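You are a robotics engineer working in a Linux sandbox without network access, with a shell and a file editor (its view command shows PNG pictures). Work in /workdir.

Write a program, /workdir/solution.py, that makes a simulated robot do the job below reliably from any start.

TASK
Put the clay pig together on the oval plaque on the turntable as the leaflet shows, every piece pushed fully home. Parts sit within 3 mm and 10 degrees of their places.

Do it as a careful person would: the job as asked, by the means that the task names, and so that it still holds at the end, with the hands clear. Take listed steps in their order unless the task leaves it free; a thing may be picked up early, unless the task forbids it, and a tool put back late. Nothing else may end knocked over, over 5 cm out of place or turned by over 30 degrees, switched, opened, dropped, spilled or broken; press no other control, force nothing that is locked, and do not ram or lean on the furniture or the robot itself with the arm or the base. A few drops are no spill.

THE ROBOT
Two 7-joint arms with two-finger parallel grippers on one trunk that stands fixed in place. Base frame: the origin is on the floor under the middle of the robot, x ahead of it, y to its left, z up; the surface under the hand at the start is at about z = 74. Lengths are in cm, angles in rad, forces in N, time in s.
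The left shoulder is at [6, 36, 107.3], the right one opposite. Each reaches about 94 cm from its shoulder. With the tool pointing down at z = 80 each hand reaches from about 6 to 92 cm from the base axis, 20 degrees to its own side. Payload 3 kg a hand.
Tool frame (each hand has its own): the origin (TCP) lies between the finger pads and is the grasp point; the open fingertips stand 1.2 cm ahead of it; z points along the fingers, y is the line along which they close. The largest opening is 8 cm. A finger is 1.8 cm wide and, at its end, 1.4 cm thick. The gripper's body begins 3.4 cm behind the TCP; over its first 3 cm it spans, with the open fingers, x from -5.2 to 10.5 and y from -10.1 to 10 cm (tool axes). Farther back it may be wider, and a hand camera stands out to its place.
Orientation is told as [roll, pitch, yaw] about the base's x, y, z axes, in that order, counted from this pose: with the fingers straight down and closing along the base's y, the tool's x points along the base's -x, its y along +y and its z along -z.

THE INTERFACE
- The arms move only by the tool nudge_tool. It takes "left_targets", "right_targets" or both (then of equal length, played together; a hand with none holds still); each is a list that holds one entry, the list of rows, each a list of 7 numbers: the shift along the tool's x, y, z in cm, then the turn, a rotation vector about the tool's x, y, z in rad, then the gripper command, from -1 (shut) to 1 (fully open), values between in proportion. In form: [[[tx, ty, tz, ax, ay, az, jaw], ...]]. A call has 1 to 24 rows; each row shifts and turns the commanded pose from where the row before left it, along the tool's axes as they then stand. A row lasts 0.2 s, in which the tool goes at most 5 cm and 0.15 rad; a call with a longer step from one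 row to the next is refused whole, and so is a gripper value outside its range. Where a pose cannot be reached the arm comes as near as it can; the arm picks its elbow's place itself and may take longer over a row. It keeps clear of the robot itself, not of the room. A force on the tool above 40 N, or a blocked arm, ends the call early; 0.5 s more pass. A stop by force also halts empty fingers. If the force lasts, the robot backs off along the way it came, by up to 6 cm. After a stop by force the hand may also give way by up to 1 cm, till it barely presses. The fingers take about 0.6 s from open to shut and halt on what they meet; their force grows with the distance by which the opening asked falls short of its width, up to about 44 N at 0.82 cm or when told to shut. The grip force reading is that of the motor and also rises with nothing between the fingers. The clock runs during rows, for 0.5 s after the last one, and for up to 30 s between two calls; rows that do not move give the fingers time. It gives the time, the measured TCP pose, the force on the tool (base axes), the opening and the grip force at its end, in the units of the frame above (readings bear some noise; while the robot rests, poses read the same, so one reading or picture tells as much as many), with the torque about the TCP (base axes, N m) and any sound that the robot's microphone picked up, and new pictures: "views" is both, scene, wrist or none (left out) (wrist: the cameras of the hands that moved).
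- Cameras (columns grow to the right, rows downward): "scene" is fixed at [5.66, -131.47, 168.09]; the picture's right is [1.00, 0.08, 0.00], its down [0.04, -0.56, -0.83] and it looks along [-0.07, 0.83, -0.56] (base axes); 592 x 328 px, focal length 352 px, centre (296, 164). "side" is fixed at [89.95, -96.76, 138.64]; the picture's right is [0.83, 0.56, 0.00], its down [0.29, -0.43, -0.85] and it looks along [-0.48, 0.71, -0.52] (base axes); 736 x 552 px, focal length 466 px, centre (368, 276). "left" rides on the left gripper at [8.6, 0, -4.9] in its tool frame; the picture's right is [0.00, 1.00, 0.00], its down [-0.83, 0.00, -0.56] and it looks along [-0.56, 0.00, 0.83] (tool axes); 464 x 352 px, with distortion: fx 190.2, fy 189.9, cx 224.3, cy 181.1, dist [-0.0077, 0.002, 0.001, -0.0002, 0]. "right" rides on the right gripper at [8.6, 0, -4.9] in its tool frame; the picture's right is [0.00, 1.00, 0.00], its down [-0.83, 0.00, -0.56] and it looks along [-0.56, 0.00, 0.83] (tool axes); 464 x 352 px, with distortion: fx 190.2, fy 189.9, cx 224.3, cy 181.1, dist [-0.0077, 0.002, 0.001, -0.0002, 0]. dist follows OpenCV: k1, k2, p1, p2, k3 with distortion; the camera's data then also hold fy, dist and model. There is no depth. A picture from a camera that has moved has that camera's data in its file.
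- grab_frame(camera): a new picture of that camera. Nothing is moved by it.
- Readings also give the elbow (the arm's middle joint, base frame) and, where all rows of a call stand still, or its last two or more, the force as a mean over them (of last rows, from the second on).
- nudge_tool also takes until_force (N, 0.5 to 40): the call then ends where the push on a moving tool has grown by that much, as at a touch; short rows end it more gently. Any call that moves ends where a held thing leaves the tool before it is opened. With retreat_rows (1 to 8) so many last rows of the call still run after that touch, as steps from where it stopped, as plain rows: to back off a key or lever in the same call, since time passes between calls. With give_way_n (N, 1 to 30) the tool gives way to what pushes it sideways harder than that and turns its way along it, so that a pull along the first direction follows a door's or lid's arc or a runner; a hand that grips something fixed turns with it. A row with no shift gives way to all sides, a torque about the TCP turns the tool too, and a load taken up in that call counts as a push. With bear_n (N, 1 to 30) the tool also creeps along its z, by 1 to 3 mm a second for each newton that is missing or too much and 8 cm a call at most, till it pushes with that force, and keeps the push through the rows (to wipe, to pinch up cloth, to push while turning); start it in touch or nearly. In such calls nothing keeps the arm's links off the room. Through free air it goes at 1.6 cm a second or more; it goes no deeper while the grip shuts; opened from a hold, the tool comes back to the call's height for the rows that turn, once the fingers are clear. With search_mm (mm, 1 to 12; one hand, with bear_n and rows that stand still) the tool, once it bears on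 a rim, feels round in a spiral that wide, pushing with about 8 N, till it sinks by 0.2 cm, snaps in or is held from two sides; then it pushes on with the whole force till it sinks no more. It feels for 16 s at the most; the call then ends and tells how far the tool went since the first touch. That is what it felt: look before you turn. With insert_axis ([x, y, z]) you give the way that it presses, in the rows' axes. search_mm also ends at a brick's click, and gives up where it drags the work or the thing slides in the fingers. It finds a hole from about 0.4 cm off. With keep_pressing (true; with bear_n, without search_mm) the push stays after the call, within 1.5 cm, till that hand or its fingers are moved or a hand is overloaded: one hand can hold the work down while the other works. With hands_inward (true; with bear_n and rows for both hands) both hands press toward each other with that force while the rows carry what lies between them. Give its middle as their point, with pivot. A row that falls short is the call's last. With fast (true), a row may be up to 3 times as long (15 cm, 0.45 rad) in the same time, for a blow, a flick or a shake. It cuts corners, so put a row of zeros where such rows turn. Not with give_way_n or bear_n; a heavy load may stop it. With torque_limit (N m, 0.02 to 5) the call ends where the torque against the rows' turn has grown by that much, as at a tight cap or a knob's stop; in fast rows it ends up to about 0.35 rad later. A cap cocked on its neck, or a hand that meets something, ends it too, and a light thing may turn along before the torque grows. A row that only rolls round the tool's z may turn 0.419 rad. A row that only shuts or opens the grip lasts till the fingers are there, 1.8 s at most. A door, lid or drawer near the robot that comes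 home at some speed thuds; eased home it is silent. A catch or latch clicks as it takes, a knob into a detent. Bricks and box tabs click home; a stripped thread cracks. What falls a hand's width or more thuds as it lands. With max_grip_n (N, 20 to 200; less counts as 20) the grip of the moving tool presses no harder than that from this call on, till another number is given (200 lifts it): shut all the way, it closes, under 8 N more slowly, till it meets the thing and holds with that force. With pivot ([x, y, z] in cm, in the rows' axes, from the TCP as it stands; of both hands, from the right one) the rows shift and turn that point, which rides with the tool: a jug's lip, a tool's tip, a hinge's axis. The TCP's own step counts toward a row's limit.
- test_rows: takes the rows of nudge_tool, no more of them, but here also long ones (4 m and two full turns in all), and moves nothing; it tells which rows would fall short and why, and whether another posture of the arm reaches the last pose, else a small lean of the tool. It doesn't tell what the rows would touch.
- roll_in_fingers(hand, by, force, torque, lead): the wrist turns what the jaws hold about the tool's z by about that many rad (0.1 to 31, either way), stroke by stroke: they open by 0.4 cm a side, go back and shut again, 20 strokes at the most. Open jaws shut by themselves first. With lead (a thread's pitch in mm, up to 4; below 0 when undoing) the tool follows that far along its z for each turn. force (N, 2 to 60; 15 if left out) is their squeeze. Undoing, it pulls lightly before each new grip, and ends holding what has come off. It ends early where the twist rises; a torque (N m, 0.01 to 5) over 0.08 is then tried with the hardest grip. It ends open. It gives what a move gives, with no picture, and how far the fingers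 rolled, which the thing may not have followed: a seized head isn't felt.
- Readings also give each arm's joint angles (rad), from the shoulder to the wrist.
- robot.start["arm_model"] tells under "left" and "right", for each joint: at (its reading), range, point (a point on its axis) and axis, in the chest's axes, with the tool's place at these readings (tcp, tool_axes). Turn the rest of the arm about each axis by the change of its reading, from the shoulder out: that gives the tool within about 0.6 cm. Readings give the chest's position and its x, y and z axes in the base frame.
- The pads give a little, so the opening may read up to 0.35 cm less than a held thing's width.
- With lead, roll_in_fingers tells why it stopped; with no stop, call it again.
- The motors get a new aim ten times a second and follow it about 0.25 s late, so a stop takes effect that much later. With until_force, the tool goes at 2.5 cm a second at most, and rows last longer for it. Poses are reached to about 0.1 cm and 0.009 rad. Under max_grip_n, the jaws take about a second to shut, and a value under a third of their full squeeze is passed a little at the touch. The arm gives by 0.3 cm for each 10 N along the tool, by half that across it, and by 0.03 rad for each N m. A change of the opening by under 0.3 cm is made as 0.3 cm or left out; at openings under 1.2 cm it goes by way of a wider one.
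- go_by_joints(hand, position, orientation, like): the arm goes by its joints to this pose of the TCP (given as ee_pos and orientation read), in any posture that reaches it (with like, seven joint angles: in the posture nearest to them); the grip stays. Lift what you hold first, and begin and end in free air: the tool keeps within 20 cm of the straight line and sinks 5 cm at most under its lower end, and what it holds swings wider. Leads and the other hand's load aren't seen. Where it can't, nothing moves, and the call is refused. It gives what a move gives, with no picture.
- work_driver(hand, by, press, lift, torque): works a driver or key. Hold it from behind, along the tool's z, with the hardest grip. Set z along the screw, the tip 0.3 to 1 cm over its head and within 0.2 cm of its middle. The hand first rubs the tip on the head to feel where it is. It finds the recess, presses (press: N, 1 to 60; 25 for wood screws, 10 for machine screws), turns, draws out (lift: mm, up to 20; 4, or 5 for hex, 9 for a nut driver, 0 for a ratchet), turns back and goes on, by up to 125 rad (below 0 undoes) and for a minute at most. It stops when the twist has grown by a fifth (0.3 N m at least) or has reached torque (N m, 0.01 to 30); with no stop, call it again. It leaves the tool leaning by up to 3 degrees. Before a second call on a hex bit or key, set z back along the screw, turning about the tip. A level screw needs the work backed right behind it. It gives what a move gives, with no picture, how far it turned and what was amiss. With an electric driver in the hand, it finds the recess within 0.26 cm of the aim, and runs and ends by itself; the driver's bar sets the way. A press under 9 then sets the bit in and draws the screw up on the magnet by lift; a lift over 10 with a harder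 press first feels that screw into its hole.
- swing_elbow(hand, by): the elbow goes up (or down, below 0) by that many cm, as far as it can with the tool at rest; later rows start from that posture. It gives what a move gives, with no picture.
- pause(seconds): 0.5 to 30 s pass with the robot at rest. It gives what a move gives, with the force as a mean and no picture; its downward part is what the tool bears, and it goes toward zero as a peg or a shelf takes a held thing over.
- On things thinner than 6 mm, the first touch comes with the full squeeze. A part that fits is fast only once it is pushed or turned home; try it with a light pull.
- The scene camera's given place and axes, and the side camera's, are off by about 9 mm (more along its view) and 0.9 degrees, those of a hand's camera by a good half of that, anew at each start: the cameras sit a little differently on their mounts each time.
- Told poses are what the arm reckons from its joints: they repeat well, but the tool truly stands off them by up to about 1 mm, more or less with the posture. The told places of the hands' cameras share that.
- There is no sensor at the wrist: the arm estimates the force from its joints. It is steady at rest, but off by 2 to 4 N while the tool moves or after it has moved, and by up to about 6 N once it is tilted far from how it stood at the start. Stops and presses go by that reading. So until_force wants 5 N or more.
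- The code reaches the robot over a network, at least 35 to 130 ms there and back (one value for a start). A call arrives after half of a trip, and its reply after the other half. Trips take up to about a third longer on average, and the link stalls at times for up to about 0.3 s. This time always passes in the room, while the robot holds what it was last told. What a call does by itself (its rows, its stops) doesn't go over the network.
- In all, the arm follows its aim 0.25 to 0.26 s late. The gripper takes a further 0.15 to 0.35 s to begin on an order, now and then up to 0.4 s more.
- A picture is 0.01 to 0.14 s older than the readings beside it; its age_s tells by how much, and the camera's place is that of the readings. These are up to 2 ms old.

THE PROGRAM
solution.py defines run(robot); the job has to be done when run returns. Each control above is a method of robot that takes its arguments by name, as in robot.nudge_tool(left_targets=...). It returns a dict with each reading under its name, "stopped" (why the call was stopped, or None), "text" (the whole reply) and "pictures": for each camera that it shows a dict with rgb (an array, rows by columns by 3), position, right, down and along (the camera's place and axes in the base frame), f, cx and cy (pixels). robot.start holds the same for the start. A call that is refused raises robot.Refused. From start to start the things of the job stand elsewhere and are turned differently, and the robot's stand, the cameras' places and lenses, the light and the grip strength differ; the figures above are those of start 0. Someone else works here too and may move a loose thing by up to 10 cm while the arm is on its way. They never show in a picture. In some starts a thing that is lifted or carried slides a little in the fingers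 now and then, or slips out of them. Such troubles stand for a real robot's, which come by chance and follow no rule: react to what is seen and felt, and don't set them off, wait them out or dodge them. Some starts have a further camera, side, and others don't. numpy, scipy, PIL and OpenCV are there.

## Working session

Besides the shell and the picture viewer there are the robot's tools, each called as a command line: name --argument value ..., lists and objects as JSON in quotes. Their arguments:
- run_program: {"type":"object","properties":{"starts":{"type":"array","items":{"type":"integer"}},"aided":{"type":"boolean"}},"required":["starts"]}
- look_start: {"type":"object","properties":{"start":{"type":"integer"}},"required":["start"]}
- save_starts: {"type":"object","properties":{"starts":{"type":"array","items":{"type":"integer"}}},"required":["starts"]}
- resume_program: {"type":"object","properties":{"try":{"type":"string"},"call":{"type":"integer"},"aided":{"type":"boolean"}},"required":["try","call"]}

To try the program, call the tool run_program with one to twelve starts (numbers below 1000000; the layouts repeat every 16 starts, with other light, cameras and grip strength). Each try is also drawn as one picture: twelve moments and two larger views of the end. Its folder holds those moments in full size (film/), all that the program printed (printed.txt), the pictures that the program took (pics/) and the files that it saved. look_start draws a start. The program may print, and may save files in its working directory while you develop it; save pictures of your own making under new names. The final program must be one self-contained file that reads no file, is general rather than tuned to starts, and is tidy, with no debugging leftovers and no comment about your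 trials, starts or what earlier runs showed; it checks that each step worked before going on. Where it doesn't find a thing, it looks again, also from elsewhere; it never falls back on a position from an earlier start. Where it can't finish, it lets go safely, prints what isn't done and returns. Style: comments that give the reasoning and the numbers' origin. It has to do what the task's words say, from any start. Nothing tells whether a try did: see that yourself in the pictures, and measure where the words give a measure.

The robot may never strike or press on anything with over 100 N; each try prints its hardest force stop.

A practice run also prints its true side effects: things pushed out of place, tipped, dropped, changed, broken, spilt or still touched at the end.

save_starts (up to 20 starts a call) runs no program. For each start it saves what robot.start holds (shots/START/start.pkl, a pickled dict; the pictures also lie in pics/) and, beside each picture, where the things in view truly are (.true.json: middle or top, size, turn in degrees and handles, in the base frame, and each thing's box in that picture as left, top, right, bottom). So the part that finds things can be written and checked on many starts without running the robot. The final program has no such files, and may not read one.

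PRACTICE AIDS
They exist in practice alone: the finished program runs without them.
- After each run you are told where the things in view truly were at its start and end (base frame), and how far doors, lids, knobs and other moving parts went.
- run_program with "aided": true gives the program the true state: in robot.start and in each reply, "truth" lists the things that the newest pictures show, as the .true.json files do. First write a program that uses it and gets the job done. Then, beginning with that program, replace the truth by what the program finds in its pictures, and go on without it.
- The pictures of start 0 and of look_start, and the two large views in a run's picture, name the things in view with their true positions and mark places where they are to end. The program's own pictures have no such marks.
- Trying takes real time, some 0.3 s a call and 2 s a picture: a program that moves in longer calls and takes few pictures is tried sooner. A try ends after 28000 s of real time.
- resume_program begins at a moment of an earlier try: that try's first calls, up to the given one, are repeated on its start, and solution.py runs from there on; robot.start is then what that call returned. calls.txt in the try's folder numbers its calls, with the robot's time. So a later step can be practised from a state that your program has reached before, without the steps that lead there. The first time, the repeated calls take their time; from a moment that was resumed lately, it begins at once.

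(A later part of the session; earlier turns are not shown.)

```bash
cd /workdir; cat src/e_view.py src/d_parts.py
```

```text
# ----------------------------------------------------------------------------------------------
# Pictures, and fitting shapes to their edges
# ----------------------------------------------------------------------------------------------
FINEST = 12.0               # px to the cm; finer pixels tell no more, since the shapes are only good to 0.4 mm


def step(x):
    return 0.5 + 0.5 * np.tanh(x)


class View:
    """A hand camera's picture. Colours are told by ratios, which shade leaves alone: warmth,
    log(R / B), is 0.6 on the wood and 0.1 on the clay; redness is 0 on both and 0.27 on red parts."""

    def __init__(self, picture, hand, T, balance=(1, 1, 1)):
        self.hand, self.T = hand, T
        self.focal = np.array([picture["f"], picture.get("fy", picture["f"])])
        self.centre = np.array([picture["cx"], picture["cy"]])
        self.dist = np.array(picture.get("dist", np.zeros(5)), float)
        self.rgb = picture["rgb"] * np.array(balance, np.float32)
        self.size = np.array(self.rgb.shape[1::-1])
        self.screens = []           # the fingers: things that hide others in this picture only

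    def project(self, points, T=None):
        """Pixels of points given in the base frame, or in a frame with the pose T."""
        p = place(inverse(self.T) if T is None else inverse(self.T) @ T, points)
        return self.pixels(p)

    def pixels(self, p):
        depth = np.maximum(p[..., 2], 0.5)
        x, y = p[..., 0] / depth, p[..., 1] / depth
        k1, k2, p1, p2, k3 = self.dist
        r = np.minimum(x * x + y * y, 4)
        grow = 1 + r * (k1 + r * (k2 + r * k3))
        return np.stack([x * grow + 2 * p1 * x * y + p2 * (r + 2 * x * x),
                         y * grow + p1 * (r + 2 * y * y) + 2 * p2 * x * y], -1) * self.focal + self.centre

    def rays(self, pixels):
        flat = (pixels - self.centre) / self.focal
        for _ in range(2):
            flat = flat + (pixels - self.pixels(np.c_[flat, np.ones(len(flat))])) / self.focal
        return unit(np.c_[flat, np.ones(len(flat))] @ self.T[:3, :3].T)

    def holds(self, pixels, border=2):
        return np.all((pixels > border) & (pixels < self.size - 1 - border), -1)

    def coarse_pixels(self):
        return grid(*[np.arange(1.5, n, 4) for n in self.size[::-1]])[:, ::-1]

    def spread_least(self, values):
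        """Values at the coarse pixels as a picture, in which each pixel gets the least of those round it."""
        coarse = values.reshape(-1, len(np.arange(1.5, self.size[0], 4))).astype(np.float32)
        return cv2.resize(cv2.erode(coarse, np.ones((3, 3))), tuple(self.size))

    def covered(self, things):
        """A mask of the pixels that the things and the fingers fill, with a margin."""
        hit = first_hits(self.screens + list(things), self.T[:3, 3], self.rays(self.coarse_pixels()))[0]
        return self.spread_least(np.isinf(hit)) < 0.2

    def scale(self, point):
        """Pixels to the cm at that point."""
        return self.focal[0] / np.linalg.norm(point - self.T[:3, 3], axis=-1)

    def sample(self, pixels, image=None):
        flat = pixels.reshape(-1, 2).astype(np.float32)
        image = self.rgb if image is None else image
        if not len(flat):
            return np.zeros(pixels.shape[:-1] + image.shape[2:])
        out = [cv2.remap(image, flat[None, i:i + 30000], None, cv2.INTER_LINEAR,
                         borderMode=cv2.BORDER_REPLICATE)[0] for i in range(0, len(flat), 30000)]
        return np.concatenate(out).reshape(pixels.shape[:-1] + image.shape[2:])


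def tones(rgb):
    """Lightness, warmth and redness. The 6 keeps the grain of dark pixels out of the ratios."""
    r, g, b = np.moveaxis(np.log(rgb + 6), -1, 0)
    return (r + g + b) / 3, r - b, (r - g) - 0.62 * (g - b)


def looks_like(colour, light, warmth, redness):
    if colour in ("clay", "white", "cream", "paper"):
        return step((0.38 - warmth) / 0.07) * step((0.14 - redness) / 0.05)
    if colour == "red":
        return step((redness - 0.13) / 0.05)
    if colour == "wood":
        return step((warmth - 0.27) / 0.08) * step((0.15 - redness) / 0.05)
    return np.ones_like(light)


def first_hits(things, origin, rays, but=None):
    """For each ray the distance to the first solid that it meets, and that solid's colour."""
    distance, colour = np.full(len(rays), np.inf), np.full(len(rays), "", "U5")
    for thing in things:
        own, own_rays = place(inverse(thing.T), origin), rays @ thing.T[:3, :3]
        for solid in thing.solids:
            if but is None or thing is not but[0] or solid is not but[1]:
                t = solid.entry(own, own_rays)
                colour[t < distance] = solid.colour
                distance = np.minimum(distance, t)
    return distance, colour


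def unhidden(camera, points, things):
    rays = points - camera[:3, 3]
    return first_hits(things, camera[:3, 3], unit(rays))[0] > np.linalg.norm(rays, axis=1) - 0.2


def outline(view, thing, others, spacing=2.0):
    """The thing's edges as they should show: points in its own frame, the outward direction in the
    picture, and the colour inside. Hidden edges are left out, and those against the same colour."""
    points, normals, colours = [np.zeros((0, 3))], [np.zeros((0, 2))], []
    eye = view.T[:3, 3]
    around = [thing] + view.screens + list(others)
    for solid in thing.solids:
        seen = place(inverse(view.T) @ thing.T, solid.points)
        uv = view.pixels(seen)
        if solid.colour == "vague" or seen[:, 2].min() < 1 or np.any(uv.max(0) < 0) or np.any(uv.min(0) > view.size):
            continue
        ring = cv2.convexHull(uv.astype(np.float32), returnPoints=False).ravel()
        ring = np.r_[ring, ring[0]]
        length = np.r_[0, np.cumsum(np.linalg.norm(np.diff(uv[ring], axis=0), axis=1))]
        if length[-1] < 5:
            continue
        count = int(np.clip(length[-1] / spacing, 8, 110))
        s = (np.arange(count) + 0.5) * length[-1] / count
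        ahead, behind = (np.c_[[np.interp((s + d) % length[-1], length, c) for c in uv[ring].T]].T
                         for d in (0.7, -0.7))
        normal = unit((ahead - behind) @ [[0, -1], [1, 0]])
        own = np.c_[[np.interp(s, length, c) for c in solid.points[ring].T]].T
        world, pixels = place(thing.T, own), view.project(own, thing.T)
        keep = view.holds(pixels, 3)
        if not keep.any():
            continue
        own, normal, world, pixels = own[keep], normal[keep], world[keep], pixels[keep]
        far = np.linalg.norm(world - eye, axis=1)
        distance, colour = first_hits(around, eye, view.rays(np.r_[pixels, pixels + 1.5 * normal]), (thing, solid))
        (on, beside), behind = distance.reshape(2, -1), colour[len(own):]
        keep = (on > far - 0.04) & (beside > far - 0.6) & (behind != solid.colour)
        points.append(own[keep])
        normals.append(normal[keep])
        colours += [solid.colour] * keep.sum()
    return np.concatenate(points), np.concatenate(normals), np.array(colours, "U5")


def find_edges(view, pixels, normals, colours, reach):
    """For each expected edge point: how many pixels outward the edge really is, and a weight."""
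    offsets = np.arange(-np.ceil(reach) - 2, np.ceil(reach) + 2.1, 0.5)
    line = pixels[:, None] + offsets[:, None] * normals[:, None]
    beside = 0.7 * normals[:, None] @ [[0, -1], [1, 0]]
    rgb = (view.sample(line - beside) + view.sample(line + beside)) / 2
    tone = np.stack(tones(rgb), -1)
    inner, change = tone[:, 1:-7], tone[:, 6:-2] - tone[:, 2:-6]
    strength = np.linalg.norm(change * [0.8, 1.6, 3.0], axis=-1)
    for colour in set(colours):
        rows = colours == colour
        if colour == "dark":
            strength[rows] = np.maximum(change[rows, :, 0], 0)
        else:
            strength[rows] *= looks_like(colour, *np.moveaxis(inner[rows], -1, 0))
    best = np.argmax(strength * np.exp(-0.5 * (offsets[4:-4] / reach) ** 2), 1)
    rows = np.arange(len(pixels))
    # The edge lies where the colour is halfway between those 2 px to either side.
    window = rgb[rows[:, None], best[:, None] + np.arange(9)]
    span = window[:, :2].mean(1) - window[:, -2:].mean(1)
    share = np.einsum("nsc,nc->ns", window - window[:, -2:].mean(1)[:, None], span)
    share /= np.maximum(np.sum(span ** 2, 1), 1)[:, None]
    fine = np.clip(0.5 * share[:, 1:-1].sum(1) - 1.75, -1, 1)
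    return offsets[4:-4][best] + fine, step((strength[rows, best] - 0.16) / 0.06)


def match_edges(view, thing, others, reach):
    """The thing's outline points, their outward directions, where the edges are and their weights."""
    points, normals, colours = outline(view, thing, others)
    if not len(points):
        return points, normals, normals, np.zeros(0)
    pixels = view.project(points, thing.T)
    offsets, weights = find_edges(view, pixels, normals, colours, reach)
    return points, normals, pixels + offsets[:, None] * normals, weights


def belief(shift, swing, axes=np.eye(3)):
    """The weight of a first guess, from its spread along (cm) and about (rad) three axes."""
    both = np.kron(np.eye(2), axes)
    return both @ np.diag(1 / np.r_[np.broadcast_to(shift, 3), np.broadcast_to(swing, 3)] ** 2) @ both.T


def middle(thing):
    return place(thing.T, thing.solids[0].middle)


def fit(things, views, others, beliefs, reaches=(4, 2.5, 1.5), mount_belief=None, riders=()):
    """Moves the things till their outlines lie on the pictures' edges, looking as many pixels to
    either side as each of reaches says. Riders move with the first thing. With mount_belief the
    cameras' seats on their hands are corrected too. Returns, for each thing, how many outline
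    points found their edge, of how many."""
    mounts = HANDS * (mount_belief is not None)
    weight = linalg.block_diag(*beliefs, *[mount_belief] * len(mounts))
    moved = np.zeros(len(weight))
    members = list(enumerate(things)) + [(0, rider) for rider in riders]
    around = [thing for _, thing in members] + list(others)
    for reach in reaches:
        matches = [(i, thing, view, *match_edges(view, thing, [t for t in around if t is not thing], reach))
                   for i, thing in members for view in views]
        for _ in range(4):
            normal, pull, tally = weight.copy(), -weight @ moved, np.zeros((len(things), 2))
            pivots = [middle(thing) for thing in things]
            for i, thing, view, points, normals, edges, trust in matches:
                world = place(thing.T, points)
                p = place(inverse(view.T), world)
                miss = np.sum((edges - view.pixels(p)) * normals, 1)
                slope = normals * view.focal / p[:, 2:]
                slope = np.c_[slope, -np.sum(slope * p[:, :2], 1) / p[:, 2]]
                in_base = slope @ view.T[:3, :3].T
                rows = np.zeros((len(p), len(weight) // 6, 6))
                rows[:, i] = np.c_[in_base, np.cross(world - pivots[i], in_base)]
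                if mounts:
                    rows[:, len(things) + mounts.index(view.hand)] = -np.c_[slope, np.cross(p, slope)]
                rows = rows.reshape(len(p), len(weight))
                # Wrong edges are many pixels off and right ones a fraction of one.
                scale = view.scale(pivots[i])
                w = trust / (1 + (miss / (0.4 * reach)) ** 2) / (1 + (scale / FINEST) ** 3)
                # The shapes' 0.4 mm, and 0.3 px for blur and shade, may make a whole outline too large or too small.
                swell = rows.T @ w / (w.sum() + 1 / (0.3 ** 2 + (0.04 * scale) ** 2))
                normal += rows.T @ (w[:, None] * (rows - swell))
                pull += rows.T @ (w * miss) - swell * (w @ miss)
                tally[i] += np.sum(trust * np.exp(-0.5 * (miss / 0.8) ** 2)), len(miss)
            change = np.linalg.solve(normal, pull).reshape(-1, 6)
            moved += change.ravel()
            for i, thing in members:
                thing.T = pose(turn(change[i, 3:]), pivots[i] + change[i, :3]) @ shifted(thing.T, -pivots[i])
            for view in views if mounts else ():
                d = change[len(things) + mounts.index(view.hand)]
                view.T = view.T @ pose(turn(d[3:]), d[:3])
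    return tally


def refit(thing, views, others, weight, moves=(), good=0.7, riders=()):
    """Fits the thing from where it is thought to be, and, unless that share of its outline then lies
    on edges, also after each of the moves (shift and turn about its middle). Returns the best share,
    which a short outline cannot make large, and the number of outline points."""
    start, pivot, results = thing.T, middle(thing), []
    for move in np.r_[np.zeros((1, 6)), np.reshape(moves, (-1, 6))]:
        carry([thing, *riders], pose(turn(move[3:]), pivot + move[:3]) @ shifted(start, -pivot))
        found, count = fit([thing], views, others, [weight], (5, 2.5, 1.5), riders=riders)[0]
        results.append((found / (count + 10) - 0.04 * move.any(), count, thing.T))
        if results[0][0] > good:
            break
    share, count, best = max(results, key=lambda result: result[0])
    carry([thing, *riders], best)
    return share, count


def colour_votes(thing, views, others, table):
    """A test that needs no edges. Of the pixels well inside the thing in which something of another
    colour would show without it (a hole, a peg, the table), how many show it and how many do not."""
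    solid, votes = thing.solids[0], np.zeros(2)
    core = Thing("", [Solid(solid.middle + (solid.points - solid.middle) * 0.75, solid.colour)], thing.T)
    for view in views:
        rim, eye = view.project(core.solids[0].points, thing.T), view.T[:3, 3]
        stride = max(1.0, view.scale(middle(thing)) / FINEST)
        pixels = grid(*[np.arange(max(a, 3), min(b, size - 4), stride) for a, b, size in zip(rim.min(0), rim.max(0), view.size)])
        if not len(pixels):
            continue
        rays = view.rays(pixels)
        far, behind = first_hits(view.screens + list(others), eye, rays)
        inside = (first_hits([core], eye, rays)[0] < far) & (first_hits([thing], eye, rays)[1] == solid.colour)
        behind[(behind == "") & table(eye, rays)] = "wood"
        pale = np.isin(behind, ("clay", "cream", "white"))
        telling = inside & (np.isin(behind, ("wood", "dark", "red")) if solid.colour == "clay" else pale)
        if telling.any():
            light, *tint = tones(view.sample(pixels))
            like = looks_like(solid.colour, light, *tint)
            like *= np.where(behind == "dark", step((light - np.median(light[inside]) + 0.4) / 0.1), 1)
            votes += like[telling].sum(), (1 - like[telling]).sum()
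    return votes


# ----------------------------------------------------------------------------------------------
# The kit. Sizes are the parts' outlines as the hand cameras show them; profiles are (height,
# radius). A part's origin is the middle of the face that it sits on, its z points away from that
# face, and the pig looks along -y.
# ----------------------------------------------------------------------------------------------
DOWEL = 1.22                # how far dowels and pegs stand out
DOWEL_RADIUS = 0.275
HOLE_RADIUS = 0.29
PLAQUE_TOP, ROD_TOP, ROD_AT = 1.32, 10.0, 1.2
PLAQUE_RADII = np.array([7.98, 6.22])
BODY_TOP, COLLAR_TOP, HEAD_TOP = 5.51, 1.155, 4.68
PEGS = {"trotter": [(2.62, -3.62), (-2.62, -3.62)], "apple": [(5.74, 0)]}
ARM_FACES = [face_at((s * 1.70, -1.58, 3.63), s * 46, 25.5) for s in (1, -1)]
TAIL_FACE = face_at((0, 2.56, 2.0), 180, 26)
EAR_FACES = [face_at((s * 1.945, 0, 3.81), s * 90, 41) for s in (1, -1)]
SNOUT_FACE = face_at((0, -2.37, 2.17), 0, 20)
HAT_FACE = pose(at=(0, 0, HEAD_TOP))
SNOUT_TOP, NOSTRIL_AT = 1.46, 0.42
TROTTER_STRETCH = 1.345     # its length over its width
UNDERSIDE = pose(about(0, np.pi))


def rounded(profile, stretch=1.0, sides=28):
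    return lathe(profile, stretch, sides, rings=2 * len(profile) - 1)


def pin(foot, tip):
    """A dowel or peg on the z axis, chamfered at its tip."""
    shoulder = tip - 0.19 * np.sign(tip - foot)
    return lathe([(foot, DOWEL_RADIUS), (shoulder, DOWEL_RADIUS), (tip, DOWEL_RADIUS - 0.125)], sides=16)


def make_shapes():
    dowel = Solid(pin(0, -DOWEL), "wood")
    torso = cut(rounded([(0, 1.88), (0.6, 2.49), (1.4, 2.79), (2.3, 2.81), (3.3, 2.72), (4.4, 2.39),
                         (BODY_TOP, 1.58)], sides=48), ARM_FACES)
    head_faces = EAR_FACES + [SNOUT_FACE, HAT_FACE]
    skull = cut(rounded([(0, 1.53), (0.5, 2.18), (1.2, 2.6), (2.1, 2.75), (3.1, 2.59), (4.0, 2.12),
                         (HEAD_TOP + 0.02, 1.23)], sides=48), head_faces)
    rod = np.r_[box((-0.4, -0.4, PLAQUE_TOP), (0.4, 0.4, ROD_TOP - 0.25)),
                box((-0.17, -0.17, ROD_TOP - 0.1), (0.17, 0.17, ROD_TOP))]
    return {
        "plaque": [Solid(lathe([(0, 0.994), (PLAQUE_TOP - 0.35, 1), (PLAQUE_TOP, 0.971)], sides=48)
                         * np.r_[PLAQUE_RADII, 1], "cream"),
                   Solid(rod + (0, ROD_AT, 0), "wood")]
        + [Solid(pin(0, 1.27) + (*at, PLAQUE_TOP), "wood") for at in PEGS["trotter"] + PEGS["apple"]],
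        "body": [Solid(cut(torso, [TAIL_FACE]), "clay"),
                 Solid(torso[(place(inverse(TAIL_FACE), torso)[:, 1] < -2.7) & (torso[:, 1] > 0)], "clay"),
                 mark(pose(about(2, np.pi / 4), (0, 0, BODY_TOP)), 0.594, sides=4)]
        + [mark(face, HOLE_RADIUS) for face in ARM_FACES + [TAIL_FACE]],
        "head": [Solid(skull, "clay")] + [mark(face, HOLE_RADIUS) for face in head_faces]
        + [Solid(ball((s * 1.147, -2.05, 3.6), 0.235), "dark") for s in (1, -1)],
        "collar": [Solid(rounded([(0, 1.83), (0.58, 2.11), (COLLAR_TOP, 1.86)]), "red"),
                   mark(pose(at=(0, 0, COLLAR_TOP)), 0.63), mark(UNDERSIDE, 0.63)],
        "apple": [Solid(rounded([(0, 0.79), (0.4, 1.11), (1.0, 1.3), (1.6, 1.31), (2.16, 1.14), (2.45, 0.62),
                                 (2.5, 0.05)]), "red"),
                  Solid(ball((0, 0, 2.62), (0.13, 0.13, 0.35)), "dark"), mark(UNDERSIDE, HOLE_RADIUS)],
        "trotter": [Solid(rounded([(0, 0.98), (0.4, 1.18), (0.9, 1.225), (1.4, 1.155), (1.93, 0.87), (2.15, 0.43),
                                   (2.2, 0.03)], TROTTER_STRETCH), "clay"), mark(UNDERSIDE, HOLE_RADIUS)],
        "arm": [Solid(rounded([(0, 0.70), (0.7, 0.83), (1.5, 0.865), (2.1, 0.83), (2.67, 0.70), (2.93, 0.34),
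                               (2.98, 0.03)]), "clay"), dowel],
        "ear": [Solid(rounded([(0, 0.86), (0.4, 1.01), (0.9, 1.07), (1.5, 0.97), (2.1, 0.65), (2.7, 0.16)],
                              0.54), "clay"), dowel],
        "snout": [Solid(rounded([(0, 1.01), (0.73, 1.135), (SNOUT_TOP, 1.02)]), "clay"), dowel]
        + [mark(pose(at=(s * NOSTRIL_AT, 0, SNOUT_TOP)), 0.2, 1.45) for s in (1, -1)],
        "tail": [Solid(lathe([(0, 0.65), (2.19, 0.667)]), "clay"), dowel],
        "hat": [Solid(rounded([(0, 0.88), (0.5, 0.92), (1.1, 0.86), (1.7, 0.71), (2.4, 0.45)]), "red"), dowel,
                Solid(lathe([(2.4, 0.45), (2.8, 0.2)]), "red"), Solid(ball((0, 0, 2.99), 0.28), "white")],
    }


SHAPES = make_shapes()


@dataclass
class Kind:
    waist: float            # the height at which the part is widest, and so is gripped
    width: float            # across x there
    depth: float            # across y there
    turns: int              # in how many turns about z it looks the same; 0 for a round part
    stroke: float           # how far it slides from the first touch till it is home
    tilts: tuple            # degrees from upright at which it rests on a top; the first is the handiest

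    @property
    def long_axis(self):
        """x or y: the one that stays level when the part lies on its side."""
        return int(self.depth > self.width)


KINDS = {
    "body": Kind(2.9, 5.5, 5.5, 1, ROD_TOP - PLAQUE_TOP, (0,)),
    "apple": Kind(1.35, 2.6, 2.6, 0, 1.27, (0,)),
    "trotter": Kind(1.0, 2.35, 3.2, 1, 1.27, (0, 90, 148, 180)),
    "arm": Kind(1.5, 1.68, 1.68, 0, DOWEL, (90, 0)),
    "collar": Kind(0.6, 4.1, 4.1, 0, ROD_TOP - PLAQUE_TOP - BODY_TOP, (0,)),
    "tail": Kind(1.5, 1.35, 1.35, 0, DOWEL, (90, 0)),
    "head": Kind(2.15, 5.35, 5.35, 1, ROD_TOP - PLAQUE_TOP - BODY_TOP - COLLAR_TOP, (0,)),
    "snout": Kind(0.73, 2.25, 2.25, 2, DOWEL, (90, 0, 180)),
    "ear": Kind(0.95, 2.13, 1.2, 2, DOWEL, (90, 0)),
    "hat": Kind(0.6, 1.8, 1.8, 0, DOWEL, (106, 0)),
}

MARKED = ("trotter", "snout")       # only a small mark tells how these are turned

# The leaflet's order: each part's kind, the part that takes it, and its place on that one.
STEPS = ([("body", "plaque", pose(at=(0, ROD_AT, PLAQUE_TOP)))]
         + [(kind, "plaque", pose(at=(*at, PLAQUE_TOP))) for kind in ("apple", "trotter") for at in PEGS[kind]]
         + [("arm", "body", face) for face in ARM_FACES]
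         + [("collar", "plaque", pose(at=(0, ROD_AT, PLAQUE_TOP + BODY_TOP))), ("tail", "body", TAIL_FACE),
            ("head", "plaque", pose(at=(0, ROD_AT, PLAQUE_TOP + BODY_TOP + COLLAR_TOP))),
            ("snout", "head", SNOUT_FACE)]
         + [("ear", "head", face) for face in EAR_FACES] + [("hat", "head", HAT_FACE)])


def thing_at(kind, T):
    return Thing(kind, SHAPES[kind], T)
```

```bash
cd /workdir; cat dev/env.py; ./lg 025_start68 330 480 | sed -E 's/( mo:-)+/ mo-/g' | cut -c1-260 | head -120
```

```text
import glob,sys
for f in sorted(glob.glob('/workdir/src/[a-w]_*.py')): exec(compile(open(f).read(),f,'exec'))
exec(open('/workdir/dev/y_base.py').read());exec(open('/workdir/dev/fake.py').read())
def sheet(ims,cols,name='/workdir/v/a.png'):
    ims=[np.clip(i,0,255).astype(np.uint8) for i in ims];ims=[i if i.ndim==3 else np.dstack([i]*3) for i in ims]
    while len(ims)%cols: ims.append(ims[0]*0)
    cv2.imwrite(name,np.vstack([np.hstack(ims[i:i+cols]) for i in range(0,len(ims),cols)])[:,:,::-1])
def overlay(view,things,half=None,X=None,n=260,extra=(),img=None):
    src=np.clip(view.rgb if img is None else img,0,255).astype(np.uint8)
    if X is None: A=np.eye(3)[:2];im=src.copy()
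    else:
        c=view.project(np.array([X],float))[0];r=half*view.focal[0]/place(inverse(view.T),np.array(X,float))[2];k=n/2/r
        A=np.array([[k,0,n/2-k*c[0]],[0,k,n/2-k*c[1]]]);im=cv2.warpAffine(src,A,(n,n),flags=cv2.INTER_CUBIC)
    for t in things:
        p,nn,col=outline(view,t,[o for o in list(things)+list(extra) if o is not t])
        for u in (view.project(p,t.T)@A[:,:2].T+A[:,2]) if len(p) else []: cv2.circle(im,tuple((u*8).round().astype(int)),6,(0,255,0),-1,cv2.LINE_AA,3)
    return im
CAM=pose(np.array([[0,1,0],[-np.cos(.597),0,-np.sin(.597)],[-np.sin(.597),0,np.cos(.597)]]).T,[8.6,0,-4.9])
def load_views(run,s,tags=None):
    rig=Rig(Fake(s%16));S=rig.read;V=[]
    if s>=16:
        P={h:{**json.load(open(f'/workdir/runs/{run}/pics/000_{h}.json')),'rgb':cv2.imread(f'/workdir/runs/{run}/pics/000_{h}.png')[:,:,::-1]} for h in HANDS}
        rig.read={**S,'pictures':P}
    E=Eyes(rig);V=list(E.first) if s<16 else []
    for e in pickle.load(open(f'/workdir/runs/{run}/log.pkl','rb')):
        if tags and e['tag'] not in tags: continue
        h=e['hand'];rig.read=e['read'];V.append(E.view(h,e['pic']));V[-1].tag=e['tag'];V[-1].truth=e.get('truth')
    return V
def true_calibrate(V,s):
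    R=true_room(s);th=[R.turntable,R.block,R.plaque]
    fit(th,V,[R.leaflet],[belief(.02,.001)]*3,(10,6,3,2,1.5),MOUNT_BELIEF);return R
yaw=lambda T:round(np.degrees(np.arctan2(T[1,0],T[0,0])),1)
def tape_job(run,upto=10**9):
    "job with furniture settled and all views of a tape"
    rp=Replay(run);job=Job(Rig(Wrap(rp)));job.find_furniture();V=list(job.eyes.first)
    for n,(name,k,r) in enumerate(rp.calls[:upto]):
        if name=='grab_frame':
            job.rp=rp;V.append(view_at(job,n))
    job.settle_furniture(V);return job,V
exec(open('/workdir/dev/z_trace.py').read())
def states(run):
    out=[]
    with open(f'/workdir/runs/{run}/states.pkl','rb') as f:
        try:
            while True: out.append(pickle.load(f))
        except EOFError: return out
def read_at(rp,n): return [c[2] for c in rp.calls[:n+1] if 'left_orientation' in c[2]][-1]
def job_at(run,n,fake=False,tag=None):
    "the job as it was at the last snapshot at or before call n; replays from there, or moves a stand-in"
    run=glob.glob(f'/workdir/runs/*{run}')[-1].split('/')[-1]
    m,tag,S=[s for s in states(run) if s[0]<=n and tag in(None,s[1])][-1];rp=Replay(run);w=Wrap(rp);job=Job(Rig(w));thaw(job,S);rp.n=w.n=m;job.rig.read=read_at(rp,m);job.rp=rp
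    for k in range(m+1): w.truth=rp.calls[k][2].get('truth') or w.truth
    if fake:
        fk=Fake(0);fk.q={h:job.rig.joints(h) for h in HANDS};fk.g={h:job.rig.gap(h) for h in HANDS};fk.width=lambda h:fk.g[h] if job.rig.load[h] else 0;w.r=fk
    return job
def view_at(job,n):
    name,k,_=job.rp.calls[n];job.rig.read=read_at(job.rp,n);v=job.eyes.view(k['camera'],job.rp.reply(n)['pictures'][k['camera']]);v.n=n;v.truth=[true_thing(x) for x in job.rp.calls[n][2].get('truth') or [] if x['name'] in NAMES];return v
 find
collar@338: mo- make mo:l5.6 sh:l5.4 lay @351 push find @364 insp mo:l5.6 @377 se:c0.3 x108**** v668/2 ok [0 0 0] 0d
tail@399: insp <Step 8: the tail is not where it was seen> @407 sear parts @413 insp mo- make mo- sh:r3.2 layF @432 insp mo- make mo- sh:r3.7 <Step 8: the tail is not where it was seen> @442 sear parts @448 insp mo- make mo- sh:r3.7 lay @468 insp mo:r13.2 <Ste
```

```bash
cd /workdir; cat lg | head -60; ./lg 025_start68 395 620 | sed -E 's/( mo:-)+/ mo-/g' | cut -c1-2000; cat dev/show_insp.py; cat dev/tru.py
```

```text
#!/usr/bin/env python3
# lg RUN [from_call [to_call]] [-v|-m] : compact log (-m: with gauges)
import sys,re,glob,signal
signal.signal(signal.SIGPIPE,signal.SIG_DFL)
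a=[x for x in sys.argv[1:] if x[0]!='-'];v='-v' in sys.argv;mid='-m' in sys.argv;d=glob.glob(f'/workdir/runs/*{a[0]}')[-1];lo=int(a[1]) if len(a)>1 else 0;hi=int(a[2]) if len(a)>2 else 1e9
n=0;first=1;out='';sq=lambda s:re.sub(r'\s+',' ',s).replace('[ ','[').replace(' ]',']').replace('. ',' ').replace('.]',']').strip();last=None
r=lambda x:re.sub(r'-?\d+\.?\d*',lambda k:str(round(float(k[0]))),x)
for l in open(d+'/log.txt'):
    if l[0]=='#': n=int(l[1:].split()[0])
    if not lo<=n<=hi: continue
    s=sq(re.sub(r'\|? ?hardest press of base.*','',l))
    if v: print(s[:210]);continue
    if l[0]=='#':
        m=re.search(r' g[\d.-]+/[\d.-]+ (.+)',s)
        if m and not m[1].startswith('age'): out+='F' if 'changed by as' in m[1] and not mid else f' !#{n} {m[1][:70]}!'
    elif l.startswith('=='): w=s.split();out+=f'\n{w[3]}@{w[5]}:' if mid or w[2]!=last else f' @{w[5]}';last=w[2];first=1
    elif s.startswith('refit'): out+=' '+s.split()[2][1:] if mid else ''
    elif s.startswith('OFF'):
        m=re.match(r'OFF (\[.*?\]) (\[.*?\]) \S+ (n\d) (\S+)',s);t=re.search(r'TRUE (.*)',s)
        out+=f" {m[3]}{r(m[1])}{r(m[2])}"+(f"T{r(t[1])}" if t else '') if mid else (' '+(m[4] if m[3]=='n2' else 'n1'))*first+'*';first=0
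    elif s.startswith('CHECK'): out+=' ok'+r(s[10:])
    elif s.startswith('votes'): out+=' v'+'/'.join(re.findall(r'\d+',s)[:2]) if 'end' not in out[-400:] or mid else ''
    elif s.startswith('-- parts'): out+=' parts'+re.search(r'missing (\[.*?\])',s)[1].replace('[]','')
    elif s.startswith('--'): out+=' '+s.split()[1].replace('search_plate','PLATE').replace('prove','PROV')[:5].replace('searc','sear').replace('inspe','insp').replace('make_','make').replace('lay_d','lay').replace('push_','push').replace('find_','find')
    elif s.startswith('nostrils'): w=s.split();out+=f' N{w[1]}{round(float(w[2]))}'+'?'*(float(w[4])<.3)
    elif s.startswith('way'): out+=' '+s.replace(' ','_')
    elif s.startswith('plan_'): w=s.split();out+=f" {w[0][5:7]}:{'-' if w[2]=='None' else w[2][0]+w[4][1:] if w[0]!='plan_seat' and len(w)>4 and w[0]!='plan_slide' else w[-1]}"
    elif s.startswith('FINAL'): out+='\n'+r(s)
    elif s.startswith(('Step','END','Trace','File','The ','Not','Refused')) or 'Error' in s: out+=f' <{s[:110]}>'
print(out)
 v668/2 ok [0 0 0] 0d
tail@399: insp <Step 8: the tail is not where it was seen> @407 sear parts @413 insp mo- make mo- sh:r3.2 layF @432 insp mo- make mo- sh:r3.7 <Step 8: the tail is not where it was seen> @442 sear parts @448 insp mo- make mo- sh:r3.7 lay @468 insp mo:r13.2 <Step 8: the tail is not where it was seen> @478 sear parts['tail'] @484 PLATE parts['tail'] @496 parts['tail'] @529 PLATE parts['tail'] @548 parts @591 insp mo:r13.2 <Step 8: the tail is not where it was seen> @600 sear parts['tail'] @606 PLATE
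# show_insp KIND RUN:call ... : the views of the inspect that begins at that call, with the pose before and after, and the truth
exec(open('/workdir/dev/env.py').read())
ims=[];kind=sys.argv[1]
for a in sys.argv[2:]:
    run,n=a.split(':');n=int(n);job=job_at(run,n,tag='advance');n=job.rig.robot.n;nxt=[s[0] for s in states(glob.glob(f'/workdir/runs/*{run}')[-1].split('/')[-1]) if s[0]>n][0]
    V=[view_at(job,m) for m in range(n+1,nxt+1) if job.rp.calls[m][0]=='grab_frame']
    p=[t for t in job.room.loose if t.kind==kind and t not in job.inspected][0];V=[v for v in V if v.scale(middle(p))>8][:3];T0=p.T
    r=job.match(p,V);tr=min([t for t in V[0].truth if t.kind==kind],key=lambda t:np.linalg.norm(middle(t)-middle(p)));P(a,r,middle(p),p.T[:3,2],'true',middle(tr),tr.T[:3,2],job.match(tr,V))
    ims+=[overlay(v,[p],3,middle(p),190,job.beside(p)) for v in V]+[np.zeros((190,190,3))]*(3-len(V))+[overlay(v,[tr],3,middle(p),190,job.beside(p)) for v in V]+[np.zeros((190,190,3))]*(3-len(V))
sheet(ims,6)
exec(open('/workdir/dev/env.py').read())
run,a,b=sys.argv[1],int(sys.argv[2]),int(sys.argv[3]);names=sys.argv[4].split(',');last=None
for n,(name,k,r) in enumerate(Replay(run).calls):
    if a<=n<=b and r.get('truth'):
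        s=' | '.join(f"{t['name'][-6:]} {t['centre']} t{t.get('tilt')} y{t.get('yaw')}" for t in r['truth'] if any(x in t['name'] for x in names) and t["centre"][2]>(float(sys.argv[5]) if len(sys.argv)>5 else 80))
        if s!=last: print(n,k.get('camera'),s)
        last=s
```

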